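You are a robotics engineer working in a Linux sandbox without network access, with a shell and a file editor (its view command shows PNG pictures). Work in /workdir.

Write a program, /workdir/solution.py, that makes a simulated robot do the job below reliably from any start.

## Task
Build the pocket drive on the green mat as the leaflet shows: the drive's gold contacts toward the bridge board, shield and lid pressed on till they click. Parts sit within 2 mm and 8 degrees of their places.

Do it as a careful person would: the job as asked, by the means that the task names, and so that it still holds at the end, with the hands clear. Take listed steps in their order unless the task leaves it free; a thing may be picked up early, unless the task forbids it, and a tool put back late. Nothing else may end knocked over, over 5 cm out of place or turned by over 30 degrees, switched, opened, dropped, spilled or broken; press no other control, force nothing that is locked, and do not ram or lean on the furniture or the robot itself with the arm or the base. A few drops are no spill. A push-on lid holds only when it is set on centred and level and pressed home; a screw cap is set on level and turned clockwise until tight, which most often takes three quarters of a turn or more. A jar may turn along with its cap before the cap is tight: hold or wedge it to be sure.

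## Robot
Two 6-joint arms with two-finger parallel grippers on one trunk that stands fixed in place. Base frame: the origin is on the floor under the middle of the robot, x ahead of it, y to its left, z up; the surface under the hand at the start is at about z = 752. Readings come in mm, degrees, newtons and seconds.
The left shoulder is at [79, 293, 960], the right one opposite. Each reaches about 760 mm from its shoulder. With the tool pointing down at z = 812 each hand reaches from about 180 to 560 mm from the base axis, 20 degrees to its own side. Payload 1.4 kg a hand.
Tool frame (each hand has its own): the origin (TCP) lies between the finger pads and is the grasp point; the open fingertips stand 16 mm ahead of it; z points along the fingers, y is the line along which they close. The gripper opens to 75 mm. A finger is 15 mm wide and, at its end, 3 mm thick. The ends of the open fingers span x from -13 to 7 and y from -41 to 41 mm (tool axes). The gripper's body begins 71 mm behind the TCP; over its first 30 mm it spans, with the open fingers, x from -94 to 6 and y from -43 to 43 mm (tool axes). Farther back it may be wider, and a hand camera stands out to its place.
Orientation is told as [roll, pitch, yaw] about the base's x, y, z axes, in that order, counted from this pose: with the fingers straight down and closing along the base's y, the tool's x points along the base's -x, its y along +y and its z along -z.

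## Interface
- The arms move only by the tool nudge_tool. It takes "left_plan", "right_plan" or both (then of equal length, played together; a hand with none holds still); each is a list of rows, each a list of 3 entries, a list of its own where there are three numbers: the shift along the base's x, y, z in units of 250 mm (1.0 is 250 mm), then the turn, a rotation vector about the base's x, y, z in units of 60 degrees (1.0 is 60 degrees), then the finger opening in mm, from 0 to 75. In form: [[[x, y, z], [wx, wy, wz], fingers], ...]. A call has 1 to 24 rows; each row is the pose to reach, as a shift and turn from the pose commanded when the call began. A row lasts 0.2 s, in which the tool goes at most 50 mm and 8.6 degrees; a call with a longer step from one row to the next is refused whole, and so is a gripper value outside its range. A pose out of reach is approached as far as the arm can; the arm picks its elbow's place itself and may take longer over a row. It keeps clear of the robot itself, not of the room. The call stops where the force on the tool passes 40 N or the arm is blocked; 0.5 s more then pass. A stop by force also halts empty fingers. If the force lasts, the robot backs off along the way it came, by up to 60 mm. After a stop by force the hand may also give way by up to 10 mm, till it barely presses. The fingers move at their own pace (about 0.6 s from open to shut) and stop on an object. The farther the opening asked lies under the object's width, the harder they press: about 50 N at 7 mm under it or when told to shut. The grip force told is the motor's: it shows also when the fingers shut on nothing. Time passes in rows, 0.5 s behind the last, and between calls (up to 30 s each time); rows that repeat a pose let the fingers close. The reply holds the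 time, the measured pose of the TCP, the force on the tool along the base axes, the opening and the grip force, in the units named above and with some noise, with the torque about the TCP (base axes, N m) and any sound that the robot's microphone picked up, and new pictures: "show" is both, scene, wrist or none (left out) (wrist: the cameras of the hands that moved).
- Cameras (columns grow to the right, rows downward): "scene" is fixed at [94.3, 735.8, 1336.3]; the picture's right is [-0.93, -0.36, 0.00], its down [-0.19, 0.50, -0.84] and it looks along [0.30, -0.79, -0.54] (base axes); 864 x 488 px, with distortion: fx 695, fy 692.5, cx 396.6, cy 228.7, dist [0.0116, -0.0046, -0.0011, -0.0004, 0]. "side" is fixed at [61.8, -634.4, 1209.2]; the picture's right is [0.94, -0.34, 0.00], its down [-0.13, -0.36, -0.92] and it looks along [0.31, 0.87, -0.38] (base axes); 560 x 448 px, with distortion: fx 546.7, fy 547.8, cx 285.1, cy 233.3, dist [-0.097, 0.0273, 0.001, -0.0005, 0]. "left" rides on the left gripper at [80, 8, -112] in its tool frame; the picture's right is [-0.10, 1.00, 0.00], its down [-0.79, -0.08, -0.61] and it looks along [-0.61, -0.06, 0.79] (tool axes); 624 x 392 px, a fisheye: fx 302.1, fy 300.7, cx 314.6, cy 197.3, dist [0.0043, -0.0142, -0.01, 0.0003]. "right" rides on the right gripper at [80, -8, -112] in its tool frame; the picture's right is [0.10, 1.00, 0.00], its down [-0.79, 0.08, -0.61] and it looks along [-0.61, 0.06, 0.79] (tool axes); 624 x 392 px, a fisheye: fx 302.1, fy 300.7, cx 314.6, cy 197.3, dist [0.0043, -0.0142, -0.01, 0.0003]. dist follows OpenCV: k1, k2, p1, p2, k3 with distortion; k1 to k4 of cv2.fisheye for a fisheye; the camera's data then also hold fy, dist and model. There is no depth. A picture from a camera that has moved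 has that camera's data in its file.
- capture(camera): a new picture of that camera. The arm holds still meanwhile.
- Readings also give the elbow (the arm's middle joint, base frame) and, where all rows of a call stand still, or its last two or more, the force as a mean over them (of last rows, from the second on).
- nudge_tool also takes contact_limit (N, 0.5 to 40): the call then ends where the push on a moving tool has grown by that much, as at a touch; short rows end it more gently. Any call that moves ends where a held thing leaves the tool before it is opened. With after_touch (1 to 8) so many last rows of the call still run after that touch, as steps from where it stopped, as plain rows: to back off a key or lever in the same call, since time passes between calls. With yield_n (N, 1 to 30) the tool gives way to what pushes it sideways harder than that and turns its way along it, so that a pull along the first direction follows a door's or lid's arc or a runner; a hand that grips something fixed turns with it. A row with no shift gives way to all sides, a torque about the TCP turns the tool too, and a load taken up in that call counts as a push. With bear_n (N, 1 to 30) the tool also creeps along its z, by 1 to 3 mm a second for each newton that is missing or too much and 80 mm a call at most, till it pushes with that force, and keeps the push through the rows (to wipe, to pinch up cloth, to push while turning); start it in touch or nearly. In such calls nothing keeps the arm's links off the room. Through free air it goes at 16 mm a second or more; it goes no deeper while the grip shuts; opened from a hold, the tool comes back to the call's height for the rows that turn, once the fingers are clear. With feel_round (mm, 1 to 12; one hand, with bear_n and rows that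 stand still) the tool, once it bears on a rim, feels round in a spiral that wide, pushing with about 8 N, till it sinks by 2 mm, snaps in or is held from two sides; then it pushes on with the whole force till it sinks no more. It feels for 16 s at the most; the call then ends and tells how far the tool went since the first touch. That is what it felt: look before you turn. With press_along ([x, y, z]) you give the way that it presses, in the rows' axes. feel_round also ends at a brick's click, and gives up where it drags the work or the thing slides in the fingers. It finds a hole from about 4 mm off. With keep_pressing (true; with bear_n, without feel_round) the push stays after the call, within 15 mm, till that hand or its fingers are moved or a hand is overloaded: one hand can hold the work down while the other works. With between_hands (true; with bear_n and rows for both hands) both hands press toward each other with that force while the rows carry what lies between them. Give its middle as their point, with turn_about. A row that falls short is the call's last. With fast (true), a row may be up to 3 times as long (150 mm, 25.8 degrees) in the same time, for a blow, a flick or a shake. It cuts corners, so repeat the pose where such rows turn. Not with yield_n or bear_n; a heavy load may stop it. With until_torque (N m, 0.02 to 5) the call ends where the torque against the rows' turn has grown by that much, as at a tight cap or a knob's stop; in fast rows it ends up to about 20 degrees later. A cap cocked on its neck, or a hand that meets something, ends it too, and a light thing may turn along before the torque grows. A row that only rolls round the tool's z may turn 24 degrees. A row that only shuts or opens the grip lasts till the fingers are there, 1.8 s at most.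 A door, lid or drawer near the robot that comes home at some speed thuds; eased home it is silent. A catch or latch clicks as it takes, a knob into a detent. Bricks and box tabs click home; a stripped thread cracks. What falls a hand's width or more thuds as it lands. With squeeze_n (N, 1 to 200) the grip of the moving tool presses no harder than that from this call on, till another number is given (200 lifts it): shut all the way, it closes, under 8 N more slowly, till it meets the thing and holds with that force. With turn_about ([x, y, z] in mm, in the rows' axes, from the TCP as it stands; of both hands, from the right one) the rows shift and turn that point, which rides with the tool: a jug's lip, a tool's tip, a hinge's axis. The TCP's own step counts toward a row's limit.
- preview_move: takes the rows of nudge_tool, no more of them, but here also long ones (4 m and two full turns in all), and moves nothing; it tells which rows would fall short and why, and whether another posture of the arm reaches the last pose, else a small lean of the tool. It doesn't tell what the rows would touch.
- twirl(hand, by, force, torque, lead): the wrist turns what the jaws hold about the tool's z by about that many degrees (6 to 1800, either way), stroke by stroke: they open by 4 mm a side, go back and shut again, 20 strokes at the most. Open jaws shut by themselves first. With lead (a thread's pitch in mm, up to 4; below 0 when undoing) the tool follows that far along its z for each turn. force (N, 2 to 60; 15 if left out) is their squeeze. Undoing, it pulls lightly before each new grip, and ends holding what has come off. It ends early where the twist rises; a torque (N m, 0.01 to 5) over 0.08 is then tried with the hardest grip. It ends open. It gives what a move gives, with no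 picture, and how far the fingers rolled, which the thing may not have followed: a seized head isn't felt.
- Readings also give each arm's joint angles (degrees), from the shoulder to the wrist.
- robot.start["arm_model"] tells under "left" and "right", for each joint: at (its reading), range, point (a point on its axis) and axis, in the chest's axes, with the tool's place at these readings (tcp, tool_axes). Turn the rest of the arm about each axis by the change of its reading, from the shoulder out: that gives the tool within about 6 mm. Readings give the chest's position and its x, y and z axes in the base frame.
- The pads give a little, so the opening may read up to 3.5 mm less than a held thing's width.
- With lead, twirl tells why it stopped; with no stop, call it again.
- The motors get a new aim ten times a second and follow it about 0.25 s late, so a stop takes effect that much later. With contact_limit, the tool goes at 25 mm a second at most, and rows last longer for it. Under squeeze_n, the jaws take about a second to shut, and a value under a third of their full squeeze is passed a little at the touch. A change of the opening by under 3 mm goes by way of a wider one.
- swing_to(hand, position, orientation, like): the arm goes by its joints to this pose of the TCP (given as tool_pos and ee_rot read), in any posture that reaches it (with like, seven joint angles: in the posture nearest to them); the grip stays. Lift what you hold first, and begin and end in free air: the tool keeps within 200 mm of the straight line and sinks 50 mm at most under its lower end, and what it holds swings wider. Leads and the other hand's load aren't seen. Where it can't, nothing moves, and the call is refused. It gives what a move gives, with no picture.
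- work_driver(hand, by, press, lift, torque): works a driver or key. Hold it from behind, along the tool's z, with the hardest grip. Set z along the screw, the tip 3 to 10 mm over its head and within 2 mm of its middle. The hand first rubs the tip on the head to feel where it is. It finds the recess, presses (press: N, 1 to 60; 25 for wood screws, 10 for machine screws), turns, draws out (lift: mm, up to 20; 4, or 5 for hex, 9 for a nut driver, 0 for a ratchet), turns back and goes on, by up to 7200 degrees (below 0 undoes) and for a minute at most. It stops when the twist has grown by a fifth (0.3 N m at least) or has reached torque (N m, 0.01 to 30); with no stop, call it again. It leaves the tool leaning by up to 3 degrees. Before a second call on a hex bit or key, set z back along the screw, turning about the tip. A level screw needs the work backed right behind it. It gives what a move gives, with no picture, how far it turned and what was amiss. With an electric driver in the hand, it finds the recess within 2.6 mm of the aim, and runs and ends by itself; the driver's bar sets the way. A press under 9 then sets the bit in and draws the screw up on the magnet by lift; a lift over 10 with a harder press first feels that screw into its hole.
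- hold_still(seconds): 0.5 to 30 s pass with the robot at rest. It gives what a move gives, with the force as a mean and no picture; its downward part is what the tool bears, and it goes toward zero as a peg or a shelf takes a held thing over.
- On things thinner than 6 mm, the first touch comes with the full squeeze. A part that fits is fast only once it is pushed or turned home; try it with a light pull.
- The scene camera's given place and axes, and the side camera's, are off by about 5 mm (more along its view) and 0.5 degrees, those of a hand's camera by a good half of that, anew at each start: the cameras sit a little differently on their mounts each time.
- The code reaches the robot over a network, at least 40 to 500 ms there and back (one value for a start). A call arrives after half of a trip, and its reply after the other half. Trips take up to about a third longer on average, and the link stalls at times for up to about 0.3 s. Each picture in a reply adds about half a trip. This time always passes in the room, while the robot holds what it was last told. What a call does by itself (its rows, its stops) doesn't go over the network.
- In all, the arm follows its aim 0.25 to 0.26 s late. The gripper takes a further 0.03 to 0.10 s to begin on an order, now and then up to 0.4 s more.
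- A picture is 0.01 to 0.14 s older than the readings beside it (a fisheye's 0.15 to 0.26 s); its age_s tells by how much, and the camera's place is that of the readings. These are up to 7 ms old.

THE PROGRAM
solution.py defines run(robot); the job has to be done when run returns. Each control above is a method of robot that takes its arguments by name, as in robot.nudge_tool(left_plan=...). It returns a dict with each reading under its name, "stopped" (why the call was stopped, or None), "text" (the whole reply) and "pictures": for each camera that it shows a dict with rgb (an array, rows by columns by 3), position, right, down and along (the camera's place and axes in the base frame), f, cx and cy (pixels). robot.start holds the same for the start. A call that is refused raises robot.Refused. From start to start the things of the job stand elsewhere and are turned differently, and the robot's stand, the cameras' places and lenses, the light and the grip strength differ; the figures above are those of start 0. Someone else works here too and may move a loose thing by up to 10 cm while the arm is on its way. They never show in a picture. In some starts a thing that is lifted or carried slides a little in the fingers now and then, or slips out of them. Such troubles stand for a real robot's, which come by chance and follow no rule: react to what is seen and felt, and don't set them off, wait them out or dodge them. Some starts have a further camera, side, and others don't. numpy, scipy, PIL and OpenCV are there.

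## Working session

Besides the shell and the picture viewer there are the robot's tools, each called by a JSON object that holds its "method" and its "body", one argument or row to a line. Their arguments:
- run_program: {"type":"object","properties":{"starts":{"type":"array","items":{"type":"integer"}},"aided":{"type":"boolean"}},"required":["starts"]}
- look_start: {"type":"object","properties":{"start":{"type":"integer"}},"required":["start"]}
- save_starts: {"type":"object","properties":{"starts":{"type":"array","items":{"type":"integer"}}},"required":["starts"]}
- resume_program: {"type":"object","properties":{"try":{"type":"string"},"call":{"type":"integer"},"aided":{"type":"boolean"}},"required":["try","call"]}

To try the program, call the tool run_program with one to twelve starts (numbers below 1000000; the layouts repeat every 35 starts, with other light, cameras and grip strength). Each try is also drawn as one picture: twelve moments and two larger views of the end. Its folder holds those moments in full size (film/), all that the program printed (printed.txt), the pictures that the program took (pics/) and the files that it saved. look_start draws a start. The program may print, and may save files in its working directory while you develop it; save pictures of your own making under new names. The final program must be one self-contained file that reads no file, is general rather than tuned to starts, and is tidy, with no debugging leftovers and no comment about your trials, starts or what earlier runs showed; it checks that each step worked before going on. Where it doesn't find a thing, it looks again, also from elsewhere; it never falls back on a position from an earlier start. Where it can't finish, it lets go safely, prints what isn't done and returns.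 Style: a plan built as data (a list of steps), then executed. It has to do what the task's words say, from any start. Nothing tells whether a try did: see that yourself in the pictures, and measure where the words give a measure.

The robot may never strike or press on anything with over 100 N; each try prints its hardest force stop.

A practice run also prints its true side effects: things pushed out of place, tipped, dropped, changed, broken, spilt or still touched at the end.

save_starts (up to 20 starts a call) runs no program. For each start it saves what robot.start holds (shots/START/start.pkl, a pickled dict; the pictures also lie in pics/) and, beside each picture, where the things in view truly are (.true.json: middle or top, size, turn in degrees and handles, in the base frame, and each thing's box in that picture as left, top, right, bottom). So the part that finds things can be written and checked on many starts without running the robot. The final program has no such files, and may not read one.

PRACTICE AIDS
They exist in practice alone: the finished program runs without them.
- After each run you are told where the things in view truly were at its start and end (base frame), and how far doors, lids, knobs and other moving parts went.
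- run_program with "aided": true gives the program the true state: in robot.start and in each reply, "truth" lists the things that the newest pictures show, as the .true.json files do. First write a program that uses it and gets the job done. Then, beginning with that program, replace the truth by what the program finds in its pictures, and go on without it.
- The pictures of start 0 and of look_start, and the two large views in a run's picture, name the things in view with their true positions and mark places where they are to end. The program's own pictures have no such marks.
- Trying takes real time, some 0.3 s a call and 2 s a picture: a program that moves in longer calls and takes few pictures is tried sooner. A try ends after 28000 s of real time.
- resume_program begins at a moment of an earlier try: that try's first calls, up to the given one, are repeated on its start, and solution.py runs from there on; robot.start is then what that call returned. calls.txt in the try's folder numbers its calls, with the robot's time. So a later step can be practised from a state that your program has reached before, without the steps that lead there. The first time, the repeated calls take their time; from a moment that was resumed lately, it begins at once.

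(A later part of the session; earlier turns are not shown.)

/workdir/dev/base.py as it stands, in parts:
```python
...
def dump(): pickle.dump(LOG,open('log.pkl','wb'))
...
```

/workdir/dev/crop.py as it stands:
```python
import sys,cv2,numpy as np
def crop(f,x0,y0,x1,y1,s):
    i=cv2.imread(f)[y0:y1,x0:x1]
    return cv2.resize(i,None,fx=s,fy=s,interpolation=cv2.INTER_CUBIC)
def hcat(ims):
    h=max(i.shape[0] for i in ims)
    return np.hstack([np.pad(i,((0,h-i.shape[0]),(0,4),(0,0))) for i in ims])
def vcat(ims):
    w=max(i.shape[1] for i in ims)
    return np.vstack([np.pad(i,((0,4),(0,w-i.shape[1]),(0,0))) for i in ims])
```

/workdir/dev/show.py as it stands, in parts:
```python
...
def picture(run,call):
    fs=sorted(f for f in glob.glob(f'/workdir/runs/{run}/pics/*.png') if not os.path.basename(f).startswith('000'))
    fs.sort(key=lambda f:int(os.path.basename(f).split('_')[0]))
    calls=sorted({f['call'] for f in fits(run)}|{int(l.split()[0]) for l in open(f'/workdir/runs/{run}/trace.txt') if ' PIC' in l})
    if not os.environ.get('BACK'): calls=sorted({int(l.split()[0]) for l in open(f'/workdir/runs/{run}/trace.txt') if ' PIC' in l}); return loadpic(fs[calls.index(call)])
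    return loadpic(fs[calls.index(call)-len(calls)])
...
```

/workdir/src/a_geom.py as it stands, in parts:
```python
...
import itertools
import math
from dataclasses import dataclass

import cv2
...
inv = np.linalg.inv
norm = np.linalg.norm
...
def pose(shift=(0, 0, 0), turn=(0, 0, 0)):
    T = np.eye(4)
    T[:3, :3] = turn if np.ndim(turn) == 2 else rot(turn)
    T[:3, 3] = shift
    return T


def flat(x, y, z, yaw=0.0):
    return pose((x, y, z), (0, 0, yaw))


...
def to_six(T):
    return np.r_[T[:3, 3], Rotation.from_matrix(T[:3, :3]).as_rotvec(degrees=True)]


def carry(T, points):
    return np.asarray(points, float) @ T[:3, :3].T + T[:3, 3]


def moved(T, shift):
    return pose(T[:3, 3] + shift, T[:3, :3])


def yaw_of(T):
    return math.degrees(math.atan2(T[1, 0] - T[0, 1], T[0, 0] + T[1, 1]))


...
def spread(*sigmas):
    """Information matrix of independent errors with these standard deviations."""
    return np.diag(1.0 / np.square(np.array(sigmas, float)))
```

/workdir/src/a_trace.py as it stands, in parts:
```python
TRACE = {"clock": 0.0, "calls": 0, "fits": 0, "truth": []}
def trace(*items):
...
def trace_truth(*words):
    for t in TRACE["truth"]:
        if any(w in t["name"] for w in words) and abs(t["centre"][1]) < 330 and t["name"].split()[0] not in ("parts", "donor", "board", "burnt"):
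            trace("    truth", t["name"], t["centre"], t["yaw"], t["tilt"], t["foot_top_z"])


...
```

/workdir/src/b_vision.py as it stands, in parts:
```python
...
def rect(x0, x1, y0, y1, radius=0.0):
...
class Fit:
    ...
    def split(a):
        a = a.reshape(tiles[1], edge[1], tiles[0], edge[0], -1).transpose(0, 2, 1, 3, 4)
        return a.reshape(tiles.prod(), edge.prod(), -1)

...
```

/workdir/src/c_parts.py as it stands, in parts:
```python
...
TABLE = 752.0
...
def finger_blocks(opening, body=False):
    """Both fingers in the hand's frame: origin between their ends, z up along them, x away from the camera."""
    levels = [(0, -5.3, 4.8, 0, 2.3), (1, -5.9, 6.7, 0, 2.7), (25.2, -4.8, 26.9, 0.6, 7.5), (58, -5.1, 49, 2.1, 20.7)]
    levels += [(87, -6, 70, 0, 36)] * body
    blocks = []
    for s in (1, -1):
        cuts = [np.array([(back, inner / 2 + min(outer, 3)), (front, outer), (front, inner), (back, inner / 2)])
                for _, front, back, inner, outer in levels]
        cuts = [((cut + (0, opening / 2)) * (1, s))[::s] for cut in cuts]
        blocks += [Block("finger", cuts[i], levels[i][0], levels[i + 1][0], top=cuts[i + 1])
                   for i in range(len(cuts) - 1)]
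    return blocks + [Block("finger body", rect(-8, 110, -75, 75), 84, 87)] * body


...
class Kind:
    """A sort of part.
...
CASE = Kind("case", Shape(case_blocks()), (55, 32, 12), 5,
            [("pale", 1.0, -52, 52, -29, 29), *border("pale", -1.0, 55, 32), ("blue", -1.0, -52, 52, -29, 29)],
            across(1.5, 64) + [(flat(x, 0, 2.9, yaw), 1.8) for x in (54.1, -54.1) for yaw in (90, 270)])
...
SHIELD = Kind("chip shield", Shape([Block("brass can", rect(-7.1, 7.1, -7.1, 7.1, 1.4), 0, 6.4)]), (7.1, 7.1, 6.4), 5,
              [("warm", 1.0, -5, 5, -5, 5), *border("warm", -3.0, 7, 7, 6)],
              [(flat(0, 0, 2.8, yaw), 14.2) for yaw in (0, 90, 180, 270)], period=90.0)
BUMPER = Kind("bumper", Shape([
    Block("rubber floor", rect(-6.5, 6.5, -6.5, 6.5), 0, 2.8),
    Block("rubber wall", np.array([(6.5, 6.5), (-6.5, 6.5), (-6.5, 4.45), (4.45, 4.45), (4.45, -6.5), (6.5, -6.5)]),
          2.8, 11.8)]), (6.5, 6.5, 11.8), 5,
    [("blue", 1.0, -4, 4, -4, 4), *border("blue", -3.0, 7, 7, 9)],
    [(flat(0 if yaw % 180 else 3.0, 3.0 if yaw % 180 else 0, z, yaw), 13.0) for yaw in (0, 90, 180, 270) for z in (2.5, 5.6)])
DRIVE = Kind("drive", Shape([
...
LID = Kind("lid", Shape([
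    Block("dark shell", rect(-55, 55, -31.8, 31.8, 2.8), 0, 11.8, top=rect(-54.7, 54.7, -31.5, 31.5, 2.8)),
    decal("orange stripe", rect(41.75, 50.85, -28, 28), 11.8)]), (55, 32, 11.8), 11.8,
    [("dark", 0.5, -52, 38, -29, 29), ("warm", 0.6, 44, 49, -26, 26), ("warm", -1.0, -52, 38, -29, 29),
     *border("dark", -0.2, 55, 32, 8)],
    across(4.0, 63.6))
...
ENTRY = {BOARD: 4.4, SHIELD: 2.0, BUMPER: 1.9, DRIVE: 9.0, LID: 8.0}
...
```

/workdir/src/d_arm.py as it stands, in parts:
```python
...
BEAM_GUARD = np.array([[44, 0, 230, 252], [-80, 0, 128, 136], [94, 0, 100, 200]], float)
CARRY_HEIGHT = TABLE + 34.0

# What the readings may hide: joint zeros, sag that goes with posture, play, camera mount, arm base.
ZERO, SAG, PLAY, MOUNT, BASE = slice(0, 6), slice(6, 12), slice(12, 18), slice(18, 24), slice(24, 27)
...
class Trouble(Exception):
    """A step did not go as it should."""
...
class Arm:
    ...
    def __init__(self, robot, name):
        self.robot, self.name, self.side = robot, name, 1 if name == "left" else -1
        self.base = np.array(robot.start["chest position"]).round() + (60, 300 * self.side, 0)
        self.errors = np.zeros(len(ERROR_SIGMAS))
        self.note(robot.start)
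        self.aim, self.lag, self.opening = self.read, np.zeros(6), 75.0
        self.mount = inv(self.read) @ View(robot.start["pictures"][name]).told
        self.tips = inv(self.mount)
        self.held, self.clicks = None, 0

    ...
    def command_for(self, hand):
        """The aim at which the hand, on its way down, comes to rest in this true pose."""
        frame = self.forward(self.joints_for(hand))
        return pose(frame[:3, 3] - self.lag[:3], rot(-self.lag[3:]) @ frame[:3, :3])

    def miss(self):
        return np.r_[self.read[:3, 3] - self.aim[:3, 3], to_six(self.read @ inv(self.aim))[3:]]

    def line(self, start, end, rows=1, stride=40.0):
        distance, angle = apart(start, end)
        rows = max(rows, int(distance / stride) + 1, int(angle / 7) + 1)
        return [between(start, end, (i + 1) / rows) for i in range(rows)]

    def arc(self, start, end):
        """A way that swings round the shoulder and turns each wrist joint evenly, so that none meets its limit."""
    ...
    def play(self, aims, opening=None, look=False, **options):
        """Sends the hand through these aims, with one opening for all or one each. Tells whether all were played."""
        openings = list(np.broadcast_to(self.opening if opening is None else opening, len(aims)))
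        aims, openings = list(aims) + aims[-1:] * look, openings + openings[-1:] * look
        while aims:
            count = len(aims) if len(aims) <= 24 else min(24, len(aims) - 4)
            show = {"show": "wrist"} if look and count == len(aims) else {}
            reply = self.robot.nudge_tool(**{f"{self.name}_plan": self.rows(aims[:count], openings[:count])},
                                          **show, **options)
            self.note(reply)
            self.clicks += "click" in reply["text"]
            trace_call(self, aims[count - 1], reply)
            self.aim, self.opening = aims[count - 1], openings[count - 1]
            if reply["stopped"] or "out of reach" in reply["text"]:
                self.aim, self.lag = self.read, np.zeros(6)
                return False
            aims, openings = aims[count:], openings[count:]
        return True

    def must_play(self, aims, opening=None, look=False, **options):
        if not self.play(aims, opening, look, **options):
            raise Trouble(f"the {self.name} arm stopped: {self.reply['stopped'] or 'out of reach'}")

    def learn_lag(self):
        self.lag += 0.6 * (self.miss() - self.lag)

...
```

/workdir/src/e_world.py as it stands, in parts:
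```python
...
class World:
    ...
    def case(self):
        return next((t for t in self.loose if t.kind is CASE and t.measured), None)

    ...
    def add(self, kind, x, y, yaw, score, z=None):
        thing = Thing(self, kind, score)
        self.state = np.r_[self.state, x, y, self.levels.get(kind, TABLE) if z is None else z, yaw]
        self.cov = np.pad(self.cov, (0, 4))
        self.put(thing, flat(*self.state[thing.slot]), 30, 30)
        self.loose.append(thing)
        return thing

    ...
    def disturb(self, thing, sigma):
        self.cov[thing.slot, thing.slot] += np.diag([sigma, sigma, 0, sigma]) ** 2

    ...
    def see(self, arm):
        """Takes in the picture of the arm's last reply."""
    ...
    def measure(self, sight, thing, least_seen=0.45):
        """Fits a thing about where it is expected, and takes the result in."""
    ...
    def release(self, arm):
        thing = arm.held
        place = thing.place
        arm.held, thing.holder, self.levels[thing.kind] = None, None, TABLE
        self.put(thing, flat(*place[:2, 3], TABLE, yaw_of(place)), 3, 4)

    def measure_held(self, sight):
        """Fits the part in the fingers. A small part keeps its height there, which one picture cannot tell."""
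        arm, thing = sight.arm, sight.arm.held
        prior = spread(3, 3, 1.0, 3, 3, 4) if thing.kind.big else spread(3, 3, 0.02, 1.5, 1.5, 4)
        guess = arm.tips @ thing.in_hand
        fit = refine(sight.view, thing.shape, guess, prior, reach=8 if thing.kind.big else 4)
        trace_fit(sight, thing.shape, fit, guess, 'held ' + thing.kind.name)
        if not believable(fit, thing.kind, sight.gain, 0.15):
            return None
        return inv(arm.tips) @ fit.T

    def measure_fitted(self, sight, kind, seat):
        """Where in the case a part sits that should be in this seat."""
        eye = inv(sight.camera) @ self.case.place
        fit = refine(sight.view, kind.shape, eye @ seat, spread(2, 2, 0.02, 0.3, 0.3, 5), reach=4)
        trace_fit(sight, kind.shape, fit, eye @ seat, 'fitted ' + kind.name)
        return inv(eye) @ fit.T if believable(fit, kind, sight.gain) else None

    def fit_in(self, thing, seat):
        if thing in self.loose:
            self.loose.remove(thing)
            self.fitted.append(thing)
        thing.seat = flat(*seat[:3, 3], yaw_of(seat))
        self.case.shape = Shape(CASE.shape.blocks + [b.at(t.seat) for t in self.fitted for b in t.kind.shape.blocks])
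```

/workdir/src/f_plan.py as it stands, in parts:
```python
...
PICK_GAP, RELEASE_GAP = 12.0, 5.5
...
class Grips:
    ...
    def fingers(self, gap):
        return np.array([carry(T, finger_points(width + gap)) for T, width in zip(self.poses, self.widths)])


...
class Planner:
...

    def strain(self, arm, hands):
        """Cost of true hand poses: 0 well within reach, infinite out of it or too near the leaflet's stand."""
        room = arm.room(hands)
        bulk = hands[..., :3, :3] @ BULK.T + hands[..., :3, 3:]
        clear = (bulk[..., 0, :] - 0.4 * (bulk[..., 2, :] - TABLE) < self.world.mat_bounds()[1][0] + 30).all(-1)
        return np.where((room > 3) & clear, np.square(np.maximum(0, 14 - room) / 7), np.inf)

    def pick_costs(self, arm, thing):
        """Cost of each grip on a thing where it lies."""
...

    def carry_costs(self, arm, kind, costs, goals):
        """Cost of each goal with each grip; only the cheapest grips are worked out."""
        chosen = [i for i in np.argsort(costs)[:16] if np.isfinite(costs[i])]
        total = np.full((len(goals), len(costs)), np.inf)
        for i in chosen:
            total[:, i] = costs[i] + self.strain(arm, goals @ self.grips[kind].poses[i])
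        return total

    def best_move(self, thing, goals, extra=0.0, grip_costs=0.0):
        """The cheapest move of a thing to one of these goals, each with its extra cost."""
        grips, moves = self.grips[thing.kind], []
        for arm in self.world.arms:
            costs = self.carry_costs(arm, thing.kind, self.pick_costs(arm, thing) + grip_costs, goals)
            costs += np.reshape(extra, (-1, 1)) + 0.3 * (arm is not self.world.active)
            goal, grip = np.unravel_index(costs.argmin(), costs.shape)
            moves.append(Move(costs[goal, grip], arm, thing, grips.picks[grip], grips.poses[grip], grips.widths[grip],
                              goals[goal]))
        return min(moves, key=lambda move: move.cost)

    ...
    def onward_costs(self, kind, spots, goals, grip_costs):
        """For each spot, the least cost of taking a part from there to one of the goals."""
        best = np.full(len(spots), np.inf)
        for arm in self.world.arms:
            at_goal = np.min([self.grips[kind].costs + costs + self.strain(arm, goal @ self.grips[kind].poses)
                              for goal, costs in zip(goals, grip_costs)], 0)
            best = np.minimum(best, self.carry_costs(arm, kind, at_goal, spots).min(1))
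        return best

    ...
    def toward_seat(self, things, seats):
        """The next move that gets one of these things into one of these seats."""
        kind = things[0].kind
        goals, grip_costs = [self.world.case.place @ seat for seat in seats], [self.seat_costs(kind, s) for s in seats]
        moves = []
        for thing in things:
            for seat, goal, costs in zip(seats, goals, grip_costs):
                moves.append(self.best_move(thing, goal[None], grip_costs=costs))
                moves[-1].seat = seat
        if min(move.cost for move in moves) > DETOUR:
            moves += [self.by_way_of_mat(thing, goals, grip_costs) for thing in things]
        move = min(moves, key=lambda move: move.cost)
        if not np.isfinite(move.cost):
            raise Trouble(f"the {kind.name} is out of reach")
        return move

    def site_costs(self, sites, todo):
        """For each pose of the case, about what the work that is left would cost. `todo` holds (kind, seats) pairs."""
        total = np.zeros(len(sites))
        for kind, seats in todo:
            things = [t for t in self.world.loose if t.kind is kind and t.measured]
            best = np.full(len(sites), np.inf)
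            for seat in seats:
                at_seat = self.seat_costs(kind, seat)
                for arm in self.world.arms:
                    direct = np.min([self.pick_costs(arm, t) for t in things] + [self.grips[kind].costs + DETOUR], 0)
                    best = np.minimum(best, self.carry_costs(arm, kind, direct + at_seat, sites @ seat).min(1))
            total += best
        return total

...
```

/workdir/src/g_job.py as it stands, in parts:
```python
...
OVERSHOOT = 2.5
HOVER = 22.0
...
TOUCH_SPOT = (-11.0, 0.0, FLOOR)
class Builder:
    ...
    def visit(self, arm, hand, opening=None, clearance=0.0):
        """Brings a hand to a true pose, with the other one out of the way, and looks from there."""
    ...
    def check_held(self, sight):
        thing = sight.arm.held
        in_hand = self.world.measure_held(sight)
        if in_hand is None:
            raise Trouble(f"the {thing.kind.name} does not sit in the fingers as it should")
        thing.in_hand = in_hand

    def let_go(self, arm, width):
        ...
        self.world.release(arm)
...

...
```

```bash
cd /workdir && cat src/g_job.py; cat build.sh dev/lib.py dev/show.py
```

```text
# ---------------------------------------------------------------- handling

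SQUEEZE = 30.0
OVERSHOOT = 2.5
HOVER = 22.0
HIGH = 110.0
TOUCH_SPOT = (-11.0, 0.0, FLOOR)


class Builder:
    def __init__(self, robot):
        self.robot, self.world = robot, World(robot)
        self.planner = Planner(self.world)
        self.parked = set()

    # -------- moving and looking

    def park(self, arm):
        if arm in self.parked:
            return
        if arm.hand[2, 3] < TABLE + HIGH:
            arm.rise(12.0)
        goal = flat(300, 380 * arm.side, TABLE + 197)
        inward = arm.base[:2] - arm.aim[:2, 3]
        inward *= max(0.0, 1 - 400 / norm(inward))
        lifted = moved(arm.aim, (*inward, max(0.0, TABLE + HIGH - arm.aim[2, 3])))
        arm.play(arm.line(arm.aim, lifted) + arm.arc(lifted, goal))
        self.parked.add(arm)

    def visit(self, arm, hand, opening=None, clearance=0.0):
        """Brings a hand to a true pose, with the other one out of the way, and looks from there."""
        self.park(self.world.arms[arm.side > 0])
        if arm in self.parked:
            clearance = max(clearance, 60.0)
        self.parked.discard(arm)
        self.world.active = arm
        arm.travel(hand, opening, look=True, clearance=clearance)
        return self.world.see(arm)

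    def look_at(self, point, distance=190.0, arms=None, turned=False):
        options = []
        for arm in arms or self.world.arms:
            margin = 50.0 * (self.world.close_looks[arm] < 2)
            unlike = yaw_of(arm.hand) if turned else None
            options.append((*self.planner.viewpoint(arm, np.array(point), distance + margin, unlike), arm))
        cost, hand, arm = min(options, key=lambda option: option[0])
        if not np.isfinite(cost):
            return None
        return self.visit(arm, hand, 75.0, clearance=25.0 * (self.world.close_looks[arm] < 2))

    def take_in(self, sight, wanted=None):
        """Checks all that should show well in a picture, and notes what else it seems to show."""
        world = self.world
        for thing in sorted(world.loose, key=lambda t: (not t.measured, not t.kind.big, -t.score)):
            if thing not in world.loose or not (thing.kind.big or world.close_looks[sight.arm]):
                continue
            near = norm(thing.place[:3, 3] - sight.camera[:3, 3]) < (320 if thing.kind.big else 250)
            if thing is not wanted and not (near and world.in_view(sight, thing) > 0.9):
                continue
            if thing.measured:
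                if (thing.kind.big or thing is wanted) and not world.spot(sight, thing):
                    thing.measured, thing.score = False, 1.0
            elif self.missing(thing.kind) and not world.taken(thing.place[:2, 3], thing.kind):
                if not world.hunt(sight, thing, 50.0 + 90.0 * (thing is wanted)):
                    thing.score -= 0.5 + 1.0 * (thing is wanted)
        world.loose = [t for t in world.loose if t.measured or (
            t.score > 0.3 and self.missing(t.kind) and not world.taken(t.place[:2, 3], t.kind))]
        world.glance(sight.view, sight.camera, sight.gain, [kind for kind in COUNTS if self.missing(kind)])
        lead = next((t for kind in (BOARD, DRIVE) for t in self.known(kind) if t.place[2, 3] > ON_REST - 3), None)
        if lead is not None:
            frame = lead.place @ inv(ON_TRAY[lead.kind])
            for kind in (kind for kind in ON_TRAY if self.missing(kind) and not world.fixtures):
                world.add(kind, *(frame @ ON_TRAY[kind])[:2, 3], yaw_of(frame), 1.95)
            world.fixtures = [(frame @ TRAY[0], TRAY[1])]

    def known(self, kind):
        return [t for t in self.world.loose if t.kind is kind and t.measured]

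    def missing(self, kind):
        return max(0, COUNTS[kind] - len(self.known(kind)) - sum(t.kind is kind for t in self.world.fitted))

    def sweep_points(self):
        low, high = self.world.mat_bounds()
        shares = [(0.3, 0.8), (0.72, 0.8), (0.72, 0.5), (0.3, 0.5), (0.3, 0.2), (0.72, 0.2)]
        return [(*(low + share * (high - low)), TABLE) for share in np.array(shares)]

    def find(self, kind, count):
        """Looks, first where something like it was seen and then all over the mat, till so many are measured."""
        sweep = [(point, distance) for distance in (270.0, 210.0) for point in self.sweep_points()]
        for _ in range(30):
            if len(self.known(kind)) >= count:
                return self.known(kind)
            hint = max((t for t in self.world.loose if t.kind is kind and not t.measured), key=lambda t: t.score, default=None)
            if hint is not None:
                sight = self.look_at(hint.place[:3, 3])
                if sight is None:
                    self.world.loose.remove(hint)
            elif sweep:
                sight = self.look_at(*sweep.pop(0), turned=True)
            else:
                break
            if sight is not None:
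                self.calibrate(sight.arm, sight)
                self.take_in(sight, hint)
        raise Trouble(f"no {kind.name} was found")

    def calibrate(self, arm, sight=None):
        """Looks at large parts from several sides till the arm's errors are known."""
        world = self.world
        for attempt in range(8):
            if world.close_looks[arm] >= 4:
                return
            if sight is not None and world.close_looks[arm] == 0:
                self.take_in(sight)
            large = sorted((t for t in world.loose if t.kind.big),
                           key=lambda t: norm(t.place[:3, 3] - arm.base) - 100 * t.score)
            if large:
                thing = large[attempt // 2 % len(large)]
                view = self.look_at(thing.place[:3, 3], arms=[arm], turned=attempt > 0)
            else:
                thing, view = None, self.look_at(self.sweep_points()[attempt % 6], 270.0, arms=[arm])
            if view is not None:
                self.take_in(view, thing)
        if world.close_looks[arm] < 2:
            raise Trouble(f"the {arm.name} arm could not take its bearings")

    # -------- taking up and putting down

    def pick(self, move):
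        """Takes a part up. Tells False, with nothing in the hand, if it is not where the move was planned for."""
        world, arm, thing = self.world, move.arm, move.thing
        if world.close_looks[arm] < 4:
            self.calibrate(arm)
            return False
        planned, opening = thing.place, min(75.0, move.width + PICK_GAP)
        above = planned @ move.pick @ flat(0, 0, HOVER)
        sight = self.visit(arm, above, 75.0)
        if not world.spot(sight, thing, 0.3):
            thing.measured, thing.score = False, 1.0
            return False
        distance, angle = norm(thing.place[:3, 3] - planned[:3, 3]), abs(wrap(yaw_of(inv(planned) @ thing.place)))
        trace("pick", thing.kind.name, to_six(thing.place), "moved", distance, angle, "doubt", world.height_doubt(arm))
        trace_truth(thing.kind.name.split()[-1])
        if distance > 8 or angle > 10:
            return False
        arm.set_fingers(opening)
        arm.settle(thing.place @ move.pick, hop=6.0)
        off = to_six(inv(move.pick) @ inv(thing.place) @ arm.hand)
        arm.set_fingers(0.0, squeeze_n=SQUEEZE)
        trace("gripped", off, arm.width)
        if not -4.0 < arm.width - move.width < 2.0:
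            arm.set_fingers(opening)
            arm.rise(HOVER)
            world.disturb(thing, 5.0)
            raise Trouble(f"the fingers did not close on the {thing.kind.name} as they should")
        world.take(arm, thing, inv(move.pick @ from_six(off * (1, 0, 1, 0, 1, 0))))
        arm.rise(14.0, look=True)
        self.check_held(world.see(arm))
        return True

    def check_held(self, sight):
        thing = sight.arm.held
        in_hand = self.world.measure_held(sight)
        if in_hand is None:
            raise Trouble(f"the {thing.kind.name} does not sit in the fingers as it should")
        thing.in_hand = in_hand

    def let_go(self, arm, width):
        arm.shift(-max(0.0, arm.pressing()))
        arm.set_fingers(min(75.0, width + RELEASE_GAP))
        self.world.release(arm)
        arm.rise(13.0)

    def set_down(self, move):
        arm, thing = move.arm, move.thing
        hand = move.goal @ move.grip
        self.check_held(self.visit(arm, moved(hand, (0, 0, HOVER))))
        lowest = min(carry(hand @ thing.in_hand, thing.kind.shape.points)[:, 2].min(), hand[2, 3])
        arm.drop_to(arm.command_for(moved(hand, (0, 0, TABLE - lowest - 1.5))), hop=10.0, look=False)
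        self.let_go(arm, move.width + 4.0)

    # -------- fitting

    def locate_case(self, sight):
        world = self.world
        world.disturb(world.case, 0.3)
        if not world.spot(sight, world.case, 0.12):
            raise Trouble("the case is not where it was")

    def in_case(self, thing):
        return inv(self.world.case.place) @ thing.place

    def land(self, arm, where, down, hop):
        """Brings the held part down on a pose in the case, aiming `down` deeper, and gives where it came to rest."""
        thing = arm.held
        arm.drop_to(arm.command_for(self.world.case.place @ moved(where, (0, 0, -down)) @ inv(thing.in_hand)), hop)
        arm.lag[:2] += 0.7 * (arm.miss()[:2] - arm.lag[:2])
        sight = self.world.see(arm)
        self.locate_case(sight)
        return sight

    def touch_down(self, arm, seat):
        """Rests a small part on the floor of the case, to learn how high it sits in the fingers."""
        thing, spot = arm.held, pose(TOUCH_SPOT, seat[:3, :3])
        sight = self.land(arm, spot, OVERSHOOT, 10.0)
        if arm.pressing() < 0.8:
            sight = self.land(arm, spot, OVERSHOOT + 2.5, 10.0)
        rest = self.in_case(thing)
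        trace("touch", to_six(inv(spot) @ rest), "pressing", arm.pressing())
        thing.in_hand = thing.in_hand @ flat(0, 0, FLOOR - rest[2, 3])
        self.check_held(sight)

    def insert(self, move):
        world, arm, thing, seat, kind = self.world, move.arm, move.thing, move.seat, move.thing.kind
        entry = ENTRY[kind]
        first = moved(seat, (0, 0, entry + 8.0)) if kind.big else pose(np.add(TOUCH_SPOT, (0, 0, 16.0)), seat[:3, :3])
        if kind is LID:
            first = first @ move.grip @ flat(22, 0, 0) @ inv(move.grip)
        sight = self.visit(arm, world.case.place @ first @ inv(thing.in_hand))
        self.check_held(sight)
        self.locate_case(sight)
        if not kind.big:
            self.touch_down(arm, seat)
            arm.rise(16.0)
        target = moved(seat, 0.3 * np.sign(seat[:3, 3]) * (1, 1, 0)) if kind is BUMPER else seat
        for attempt in range(8):
            down = min(OVERSHOOT, 4.0 - entry)
            hop = entry + down + 4.0
            if attempt == 0:
                above = arm.command_for(world.case.place @ moved(target, (0, 0, 14.0)) @ inv(thing.in_hand))
                arm.must_play(arm.line(arm.aim, above, stride=20))
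            sight = self.land(arm, target, down, hop)
            seen = world.measure_held(sight)
            if kind.big and seen is not None:
                thing.in_hand = seen
            off = to_six(inv(seat) @ self.in_case(thing))
            trace("landed", kind.name, attempt, off, "pressing", arm.pressing())
            if entry > 3 and off[2] < entry - 1.5:
                arm.shift(OVERSHOOT - down, look=True)
                sight = world.see(arm)
                self.locate_case(sight)
                seen = world.measure_held(sight)
                if kind.big and seen is not None:
                    thing.in_hand = seen
                off = to_six(inv(seat) @ self.in_case(thing))
                trace("deeper", off, "pressing", arm.pressing())
            trace_truth(kind.name.split()[-1], "lower")
            if off[2] < 1.0:
                break
        else:
            raise Trouble(f"the {kind.name} does not go into its place")
        clicks = arm.clicks
        if kind in (SHIELD, LID):
            for _ in range(4):
                if arm.clicks > clicks:
                    break
                arm.shift(2.0)
        self.let_go(arm, move.width)
        world.fit_in(thing, seat)
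        arm.must_play([moved(arm.aim, (0, 0, 8.0))] * 3, 75.0, look=True)
        sight = world.see(arm)
        self.locate_case(sight)
        found = world.measure_fitted(sight, kind, seat)
        trace_truth(kind.name.split()[-1], "lower")
        if found is not None:
            trace("result", kind.name, to_six(inv(seat) @ found))
            world.fit_in(thing, found)

    # -------- the steps of the plan

    def survey(self):
        world, pictures = self.world, self.robot.start["pictures"]
        views = [View(pictures[name]) for name in ("scene", "side") if name in pictures]
        views = [(view, view.told, mat_gain(view.rgb)) for view in views]
        views += [(sight.view, sight.camera, sight.gain) for sight in map(world.see, world.arms)]
        views = [(view, camera, gain) for view, camera, gain in views if gain is not None]
        for view in views:
            world.map_mat(*view, 1.0)
        for view in views:
            world.glance(*view, COUNTS)
        for kind, count in COUNTS.items():
            self.find(kind, count)
        for t in world.loose:
            trace("found", t.kind.name, t.measured, world.state[t.slot])

    def place_case(self):
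        todo = [(kind, [seat]) for kind in SEATS for seat in SEATS[kind] if kind is not SHIELD] + [(SHIELD, SEATS[SHIELD])]
        for _ in range(8):
            self.find(CASE, 1)
            move = self.planner.toward_site(todo)
            if move is None:
                return
            trace("move", move.arm.name, "case", to_six(move.pick), to_six(move.goal), move.cost)
            if self.pick(move):
                self.set_down(move)
                self.take_in(self.look_at(move.goal[:3, 3]), move.thing)
                if move.final:
                    return
        raise Trouble("the case could not be brought within reach")

    def fit(self, kind):
        for _ in range(10):
            self.find(CASE, 1)
            taken = [t.seat for t in self.world.fitted if t.kind is kind]
            seats = [seat for seat in SEATS[kind] if all(apart(seat, other)[0] > 5 for other in taken)]
            move = self.planner.toward_seat(self.find(kind, 1), seats)
            trace("move", move.arm.name, kind.name, to_six(move.pick), to_six(move.goal), move.cost, move.seat is not None)
            if not self.pick(move):
                continue
            if move.seat is None:
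                self.set_down(move)
            else:
                return self.insert(move)
        raise Trouble(f"the {kind.name} could not be brought to the case")

    def finish(self):
        for arm in self.world.arms:
            self.park(arm)


PLAN = [("find the parts", Builder.survey),
        ("put the case within reach", Builder.place_case),
        ("bridge board onto its pins", Builder.fit, BOARD),
        ("shield over the chip", Builder.fit, SHIELD),
        *[("bumper into a pocket", Builder.fit, BUMPER)] * 4,
        ("drive between the bumpers", Builder.fit, DRIVE),
        ("lid on", Builder.fit, LID),
        ("hands clear", Builder.finish)]


def run(robot):
    builder = Builder(robot)
    for name, action, *arguments in PLAN:
        trace("=====", name)
        try:
            action(builder, *arguments)
        except Trouble as trouble:
            print(f"not done: {name}: {trouble}")
            return
#!/bin/sh
cd /workdir && cat src/[a-z]_*.py > solution.py && python -c "import ast;ast.parse(open('solution.py').read())" && wc -l solution.py
import sys,os,glob,pickle,json,time
os.environ.setdefault('OPENBLAS_NUM_THREADS','1')
for _f in sorted(glob.glob('/workdir/src/[a-z]_*.py')): exec(compile(open(_f).read(),_f,'exec'))
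sys.path.insert(0,'/workdir/dev')
from crop import hcat,vcat
def loadpic(path):
    path=path[:-4] if path.endswith('.png') else path
    d=json.load(open(path+'.json')); d['rgb']=cv2.imread(path+'.png')[...,::-1]
    return View(d)
def overlay(view,items,s=5,pad=10,box=None,plain=False):
    px=np.vstack([view.project(carry(T,sh.points)) for sh,T in items])
    lo=np.maximum(px.min(0)-pad,0).astype(int); hi=np.minimum(px.max(0)+pad,(view.width,view.height)).astype(int)
    if box is not None: lo,hi=np.array(box[:2]),np.array(box[2:])
    im=cv2.resize(view.rgb[lo[1]:hi[1],lo[0]:hi[0],::-1],None,fx=s,fy=s,interpolation=cv2.INTER_CUBIC)
    if plain: return im
    for sh,T in items:
        c,o=sh.draw(view,T,np.r_[lo,hi-lo],s); l=sh.label[o][c]
        e=np.zeros(l.shape,bool); e[:-1]|=l[1:]!=l[:-1]; e[:,:-1]|=l[:,1:]!=l[:,:-1]
        im[e]=(0,0,255)
    return im
def rectify(view,T,x0,x1,y0,y1,z,s):
    X,Y=np.meshgrid(np.arange(x0,x1,1/s)+.5/s,np.arange(y1,y0,-1/s)-.5/s)
    px=view.project(carry(T,np.dstack([X,Y,np.full_like(X,z)]))).astype(np.float32)
    return cv2.remap(view.rgb[...,::-1],px[...,0],px[...,1],cv2.INTER_CUBIC)
np.set_printoptions(suppress=True,precision=2,linewidth=170)
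from lib import *
def fits(run):
    out=[]
    with open(f'/workdir/runs/{run}/fits.pkl','rb') as f:
        while True:
            try: out.append(pickle.load(f))
            except EOFError: return out
def picture(run,call):
    fs=sorted(f for f in glob.glob(f'/workdir/runs/{run}/pics/*.png') if not os.path.basename(f).startswith('000'))
    fs.sort(key=lambda f:int(os.path.basename(f).split('_')[0]))
    calls=sorted({f['call'] for f in fits(run)}|{int(l.split()[0]) for l in open(f'/workdir/runs/{run}/trace.txt') if ' PIC' in l})
    if not os.environ.get('BACK'): calls=sorted({int(l.split()[0]) for l in open(f'/workdir/runs/{run}/trace.txt') if ' PIC' in l}); return loadpic(fs[calls.index(call)])
    return loadpic(fs[calls.index(call)-len(calls)])
def shape_of(f): return Shape([Block(*b) for b in f['blocks']])
if __name__=='__main__':
    run=sys.argv[1]; F=fits(run); ims=[]; s=int(os.environ.get('S',3)); box=eval(os.environ.get('BOX','(170,20,460,250)')); cols=int(os.environ.get('C',2))
    for a in sys.argv[2:]:
        plain=a.endswith('p'); c=int(a.rstrip('p')); fs=[f for f in F if f['call']==c]
        v=picture(run,c)
        items=[(shape_of(f),f['T']) for f in fs if f['T'] is not None]
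        im=overlay(v,items or [(BUMPER.shape,flat(0,0,100))],s,box=box,plain=plain or not items); cv2.putText(im,a,(5,22),0,.8,(0,255,255),2); ims.append(im)
    cv2.imwrite('/workdir/view/s1.png',vcat([hcat(ims[i:i+cols]) for i in range(0,len(ims),cols)]))
```

```bash
cd /workdir
python - <<'EOF'
import re
p='/workdir/src/c_parts.py'; s=open(p).read()
s=s.replace("""    levels = [(0, -5.3, 4.8, 0, 2.3), (1, -5.9, 6.7, 0, 2.7), (25.2, -4.8, 26.9, 0.6, 7.5), (58, -5.1, 49, 2.1, 20.7)]
    levels += [(87, -6, 70, 0, 36)] * body""","""    levels = [(1.3, -5.3, 4.8, 0, 2.3), (2.3, -5.9, 6.7, 0, 2.7), (26.5, -4.8, 26.9, 0.6, 7.5), (59.3, -5.1, 49, 2.1, 20.7)]
    levels += [(88, -6, 70, 0, 36)] * body""")
s=s.replace('rect(-8, 110, -75, 75), 84, 87)','rect(-8, 110, -75, 75), 85, 88)')
s=s.replace("""[(flat(0 if yaw % 180 else 3.0, 3.0 if yaw % 180 else 0, z, yaw), 13.0) for yaw in (0, 90, 180, 270) for z in (2.5, 5.6)])""",
"""[(flat(0 if yaw % 180 else 3.0, 3.0 if yaw % 180 else 0, 5.4, yaw), 13.0) for yaw in (0, 90, 180, 270)])""")
open(p,'w').write(s)

p='/workdir/src/d_arm.py'; s=open(p).read()
s=s.replace("""        self.aim, self.lag, self.opening = self.read, np.zeros(6), 75.0
""","""        self.aim, self.lag, self.lessons, self.opening = self.read, np.zeros(6), 0, 75.0
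""")
s=s.replace("self.held, self.clicks = None, 0","self.held, self.snapped = None, False")
s=s.replace("""            self.clicks += "click" in reply["text"]
""","""            for sound in re.findall(r"\\b(snap|click|pop)", " ".join(re.findall(r"heard.*", reply["text"]))):
                self.snapped = sound != "pop"
""")
s=s.replace("""                self.aim, self.lag = self.read, np.zeros(6)
""","""                self.aim, self.lag, self.lessons = self.read, np.zeros(6), 0
""")
i=s.index("    def learn_lag(self):")
s=s[:i]+'''    def learn_lag(self, touching=False):
        """Learns from the last way down how far from its aim the hand comes to rest."""
        self.lessons += 1
        gain = np.maximum(1 / self.lessons, (0.35, 0.35, 0.25, 0.5, 0.5, 0.5))
        self.lag += gain * (self.miss() - self.lag) * (np.array([1, 1, 0, 0, 0, 1]) if touching else 1)

    def way_down(self, above, goal):
        """A small swing aside, which takes up the play in the joints always the same way, and then briskly down."""
        out = above[:2, 3] - self.base[:2]
        aside = moved(above, np.array([-out[1], out[0], 0]) * self.side * WIND_UP / norm(out))
        return [aside] * 2 + [above] * 2 + self.line(above, goal, stride=11)

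    def way_up(self, height):
        start = moved(self.aim, (0, 0, max(0.0, height - self.aim[2, 3])))
        return start, self.line(self.aim, start, rows=2, stride=25) if start[2, 3] > self.aim[2, 3] + 0.5 else []

    def travel(self, hand, opening=None, clearance=0.0):
        """Goes up to a safe height, over to a true hand pose and down to it, and takes a picture."""
        goal = self.command_for(hand)
        start, rise = self.way_up(CARRY_HEIGHT + clearance + self.read[2, 3] - self.hand[2, 3])
        down = self.way_down(moved(goal, (0, 0, max(8.0, CARRY_HEIGHT + clearance - hand[2, 3]))), goal)
        way = self.arc(start, down[0]) + down[1:]
        self.must_play(rise + way, [self.opening] * len(rise) + [self.opening if opening is None else opening] * len(way), True)
        self.lessons = min(self.lessons, 1)
        self.learn_lag()

    def drop_to(self, hand, hop, look=True):
        """Comes down to a true hand pose nearby, from `hop` above it."""
        goal = self.command_for(hand)
        start, rise = self.way_up(goal[2, 3] + hop)
        down = self.way_down(moved(goal, (0, 0, hop)), goal)
        over = self.line(start, moved(down[0], (0, 0, start[2, 3] - down[0][2, 3])), stride=25)
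        self.must_play(rise + over + self.line(over[-1], down[0], stride=25) + down[2:], look=look)

    def settle(self, hand, hop, tolerance=0.9):
        """Comes down to a true hand pose in free air, and again until the readings show it within the tolerance."""
        for attempt in range(5):
            self.drop_to(hand, hop, look=False)
            if self.pressing() > 3.5:
                raise Trouble(f"the {self.name} hand met something on its way down")
            self.learn_lag()
            if np.abs(self.hand[:3, 3] - hand[:3, 3]).max() < tolerance * (1 + attempt / 4):
                return

    def rise(self, height, opening=None, look=False):
        self.must_play(self.line(self.aim, moved(self.aim, (0, 0, height)), rows=2, stride=20), opening, look)

    def shift(self, down, look=False):
        self.must_play(self.line(self.aim, moved(self.aim, (0, 0, -down)), stride=6), look=look)

    def pressing(self):
        """How many mm the aim lies deeper than the hand would need in free air."""
        return self.miss()[2] - self.lag[2]

    def set_fingers(self, opening, **options):
        self.must_play([self.aim], opening, **options)
'''
s=s.replace("CARRY_HEIGHT = TABLE + 34.0\n","CARRY_HEIGHT = TABLE + 34.0\nWIND_UP = 5.0\n")
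open(p,'w').write(s)

p='/workdir/src/a_geom.py'; s=open(p).read()
s=s.replace("import math\n","import math\nimport re\n")
open(p,'w').write(s)

p='/workdir/src/e_world.py'; s=open(p).read()
s=s.replace('''        """Fits the part in the fingers. A small part keeps its height there, which one picture cannot tell."""
        arm, thing = sight.arm, sight.arm.held
        prior = spread(3, 3, 1.0, 3, 3, 4) if thing.kind.big else spread(3, 3, 0.02, 1.5, 1.5, 4)''','''        """Fits the part in the fingers. A small part keeps its height and lean there, which one picture cannot tell."""
        arm, thing = sight.arm, sight.arm.held
        prior = spread(3, 3, 1.0, 3, 3, 4) if thing.kind.big else spread(3, 3, 0.005, 0.005, 0.005, 4)''')
open(p,'w').write(s)

p='/workdir/src/f_plan.py'; s=open(p).read()
s=s.replace('''    def strain(self, arm, hands):
        """Cost of true hand poses: 0 well within reach, infinite out of it or too near the leaflet's stand."""
        room = arm.room(hands)''','''    def strain(self, arm, hands, fine=False):
        """Cost of true hand poses: 0 well within reach, infinite out of it or too near the leaflet's stand."""
        room = arm.room(hands) - 7.0 * fine''')
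s=s.replace('''    def carry_costs(self, arm, kind, costs, goals):''','''    def carry_costs(self, arm, kind, costs, goals, fine=False):''')
s=s.replace("costs[i] + self.strain(arm, goals @ self.grips[kind].poses[i])","costs[i] + self.strain(arm, goals @ self.grips[kind].poses[i], fine)")
s=s.replace("def best_move(self, thing, goals, extra=0.0, grip_costs=0.0):","def best_move(self, thing, goals, extra=0.0, grip_costs=0.0, fine=False):")
s=s.replace("self.pick_costs(arm, thing) + grip_costs, goals)","self.pick_costs(arm, thing) + grip_costs, goals, fine)")
s=s.replace("costs + self.strain(arm, goal @ self.grips[kind].poses)\n","costs + self.strain(arm, goal @ self.grips[kind].poses, kind is not CASE)\n")
s=s.replace("self.best_move(thing, goal[None], grip_costs=costs)","self.best_move(thing, goal[None], grip_costs=costs, fine=True)")
s=s.replace("direct + at_seat, sites @ seat).min(1))","direct + at_seat, sites @ seat, True).min(1))")
open(p,'w').write(s)

p='/workdir/src/g_job.py'; s=open(p).read()
s=s.replace("arm.travel(hand, opening, look=True, clearance=clearance)","arm.travel(hand, opening, clearance)")
s=s.replace("""        return self.visit(arm, hand, 75.0, clearance=25.0 * (self.world.close_looks[arm] < 2))
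""","""        try:
            return self.visit(arm, hand, None if arm.held else 75.0, 25.0 * (self.world.close_looks[arm] < 2))
        except Trouble:
            if arm.reply["stopped"]:
                raise
            return None
""")
s=s.replace("arm.settle(thing.place @ move.pick, hop=6.0)","arm.settle(thing.place @ move.pick, thing.kind.half[2] + 4.0)")
i=s.index("    def let_go(self"); j=s.index("    # -------- the steps of the plan")
s=s[:i]+'''    def let_go(self, arm, width):
        arm.set_fingers(min(75.0, width + RELEASE_GAP))
        self.world.release(arm)
        arm.rise(max(0.0, arm.pressing()) + 16.0)

    def set_down(self, move):
        arm, thing = move.arm, move.thing
        hand = move.goal @ move.grip
        self.check_held(self.visit(arm, moved(hand, (0, 0, HOVER))))
        lowest = min(carry(hand @ thing.in_hand, thing.kind.shape.points)[:, 2].min(), hand[2, 3])
        arm.drop_to(moved(hand, (0, 0, TABLE - lowest - 2.0)), 16.0, look=False)
        self.let_go(arm, move.width + 4.0)

    # -------- fitting

    def locate_case(self, sight):
        world = self.world
        world.disturb(world.case, 0.3)
        if not world.spot(sight, world.case, 0.12):
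            raise Trouble("the case is not where it was")

    def observe(self, arm, seat):
        """How far the held part is from a pose in the case, by the arm's last picture."""
        thing, sight = arm.held, self.world.see(arm)
        self.check_held(sight)
        if thing.kind is LID:
            self.world.measure(sight, self.world.case, 0.12)
        else:
            self.locate_case(sight)
        return to_six(inv(seat) @ inv(self.world.case.place) @ thing.place)

    def lower(self, arm, where, height):
        """Brings the held part down to this height over a pose in the case; below 0, it comes to rest on something."""
        goal = moved(where, (0, 0, height))
        arm.drop_to(self.world.case.place @ goal @ inv(arm.held.in_hand), max(8.0, CLEAR - goal[2, 3]))
        arm.learn_lag(touching=height < ENTRY[arm.held.kind])

    def touch_down(self, arm, seat):
        """Rests a small part on the floor of the case, to learn how high it sits in the fingers."""
        thing, spot = arm.held, pose(TOUCH_SPOT, seat[:3, :3])
        self.lower(arm, spot, -3.5)
        for _ in range(3):
            if arm.pressing() > 2.2:
                break
            arm.shift(2.0, look=True)
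        off = self.observe(arm, spot)
        trace("touch", off, "pressing", arm.pressing())
        thing.in_hand = thing.in_hand @ flat(0, 0, -off[2])
        self.check_held(self.world.see(arm))

    def insert(self, move):
        world, arm, thing, seat, kind = self.world, move.arm, move.thing, move.seat, move.thing.kind
        entry = ENTRY[kind]
        first = moved(seat, (0, 0, entry + 6.0)) if kind.big else pose(np.add(TOUCH_SPOT, (0, 0, 16.0)), seat[:3, :3])
        if kind is LID:
            first = first @ move.grip @ flat(22, 0, 0) @ inv(move.grip)
        sight = self.visit(arm, world.case.place @ first @ inv(thing.in_hand))
        self.check_held(sight)
        self.locate_case(sight)
        if not kind.big:
            self.touch_down(arm, seat)
        target = moved(seat, 0.2 * np.sign(seat[:3, 3]) * (1, 1, 0)) if kind is BUMPER else seat
        if kind is LID:
            self.lower(arm, first, 0.0)
            self.locate_case(world.see(arm))
        self.lower(arm, target, entry + 3.5)
        trace("hover", self.observe(arm, seat))
        arm.snapped = False
        for attempt in range(12):
            height = max(-OVERSHOOT, entry - 4.5)
            self.lower(arm, target, height)
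            off = self.observe(arm, seat)
            trace("landed", kind.name, attempt, off, "pressing", arm.pressing())
            trace_truth(kind.name.split()[-1], "lower")
            while 0.7 < off[2] < entry - 0.7 and arm.pressing() < 4.0:
                arm.shift(min(5.0, off[2] + 1.5), look=True)
                off = self.observe(arm, seat)
                trace("deeper", off, "pressing", arm.pressing())
                trace_truth(kind.name.split()[-1], "lower")
            if off[2] < 1.0 and np.abs(off[:2]).max() < 1.5:
                break
        else:
            raise Trouble(f"the {kind.name} does not go into its place")
        self.let_go(arm, move.width)
        world.fit_in(thing, seat)
        self.inspect(arm, thing)
        if kind in (SHIELD, LID):
            self.press(arm, thing)
            self.inspect(arm, thing)

    def inspect(self, arm, thing):
        world, seat = self.world, thing.seat
        arm.must_play([moved(arm.aim, (0, 0, 4.0))] * 3, 75.0, look=True)
        sight = world.see(arm)
        self.locate_case(sight)
        found = world.measure_fitted(sight, thing.kind, seat)
        trace_truth(thing.kind.name.split()[-1], "lower")
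        if found is not None:
            trace("result", thing.kind.name, to_six(inv(seat) @ found))
            world.fit_in(thing, found)

    def press(self, arm, thing):
        """Presses on a fitted part with the shut fingers till it snaps."""
        top = thing.place @ flat(0, 0, thing.kind.half[2])
        arm.set_fingers(1.0)
        arm.drop_to(flat(*top[:2, 3], top[2, 3] - 4.0, yaw_of(arm.hand)), 14.0, look=False)
        while not arm.snapped and arm.force[2] < 28.0 and arm.pressing() < 22.0:
            arm.shift(3.0)
        arm.rise(max(0.0, arm.pressing()) + 14.0)
        if not arm.snapped:
            raise Trouble(f"the {thing.kind.name} did not click")

'''+s[j:]
s=s.replace("OVERSHOOT = 2.5\n","OVERSHOOT = 2.5\nCLEAR = 17.0\n")
open(p,'w').write(s)
EOF
cat >> src/a_trace.py <<'EOF'


def trace_save(builder, tag):
    import pickle

    class Saver(pickle.Pickler):
        def persistent_id(self, obj):
            if obj is builder.robot:
                return "robot"
            if isinstance(obj, Kind):
                return obj.name
            if obj is builder.planner:
                return "planner"
            if isinstance(obj, type) and obj.__name__ in globals() and globals()[obj.__name__] is obj and obj.__module__ == Kind.__module__:
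                return "class " + obj.__name__
    replies = [arm.reply for arm in builder.world.arms]
    for arm in builder.world.arms:
        arm.reply = {k: v for k, v in arm.reply.items() if k != "pictures"}
    try:
        with open(f"state_{TRACE['calls']}.pkl", "wb") as f:
            Saver(f, 2).dump(builder)
    except Exception as error:
        trace("not saved", repr(error)[:200])
    for arm, reply in zip(builder.world.arms, replies):
        arm.reply = reply
EOF
sed -i 's/        trace("=====", name)/        trace("=====", name); trace_save(builder, name)/' src/g_job.py
./build.sh && cd dev && timeout 500 python t25.py 0 2 31 5 2>&1 | tail -60
```

```text
1807 solution.py
0 brL(p0,r0,w12,1) chL(p0,r0,w14,4) buL(p0,r0,w13,1) buL(p0,r0,w13,1) buL(p8,r0,w13,1) buL(p0,r0,w13,7)>286,-14,0 buR(p0,r0,w13,1) drL(p0,r0,w53,1) liR(p0,r0,w63,1) 4/9s
2 brL(p0,r0,w12,1) chL(p0,r0,w14,2) buL(p0,r0,w13,1) buR(p0,r0,w13,1) buR(p0,r0,w13,1) buR(p0,r0,w13,3) drL(p0,r0,w53,1) liL(p0,r0,w63,0) 5/10s
31 caR(p0,r0,w64,7)>338,6,-59 brL(p0,r0,w12,1) chL(p0,r0,w14,2) buL(p0,r0,w13,1) buL(p0,r0,w13,1) buL(p0,r0,w13,1) buL(p8,r0,w13,1) drL(p0,r0,w53,1) liR(p0,r0,w63,1) 11/17s
5 caR(p-8,r0,w64,9)>346,-34,150 brL(p0,r0,w12,1) chL(p0,r0,w14,2) buL(p0,r0,w13,1) buL(p0,r0,w13,1) buR(p0,r0,w13,1) buR(p0,r0,w13,1) drL(p0,r0,w53,1) liR(p0,r0,w63,1) 13/18s
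```

```bash
cd /workdir && python - <<'EOF'
p='/workdir/src/g_job.py'; s=open(p).read()
s=s.replace('''    def observe(self, arm, seat):
        """How far the held part is from a pose in the case, by the arm's last picture."""
        thing, sight = arm.held, self.world.see(arm)
''','''    def observe(self, sight, seat):
        """How far the held part is from a pose in the case."""
        thing = sight.arm.held
''')
s=s.replace('''        off = self.observe(arm, spot)
        trace("touch", off, "pressing", arm.pressing())
        thing.in_hand = thing.in_hand @ flat(0, 0, -off[2])
        self.check_held(self.world.see(arm))
''','''        sight = self.world.see(arm)
        off = self.observe(sight, spot)
        trace("touch", off, "pressing", arm.pressing())
        thing.in_hand = thing.in_hand @ flat(0, 0, -off[2])
        self.check_held(sight)
''')
s=s.replace("self.observe(arm, seat)","self.observe(world.see(arm), seat)")
open(p,'w').write(s)
EOF
./build.sh
```

```text
1808 solution.py
```

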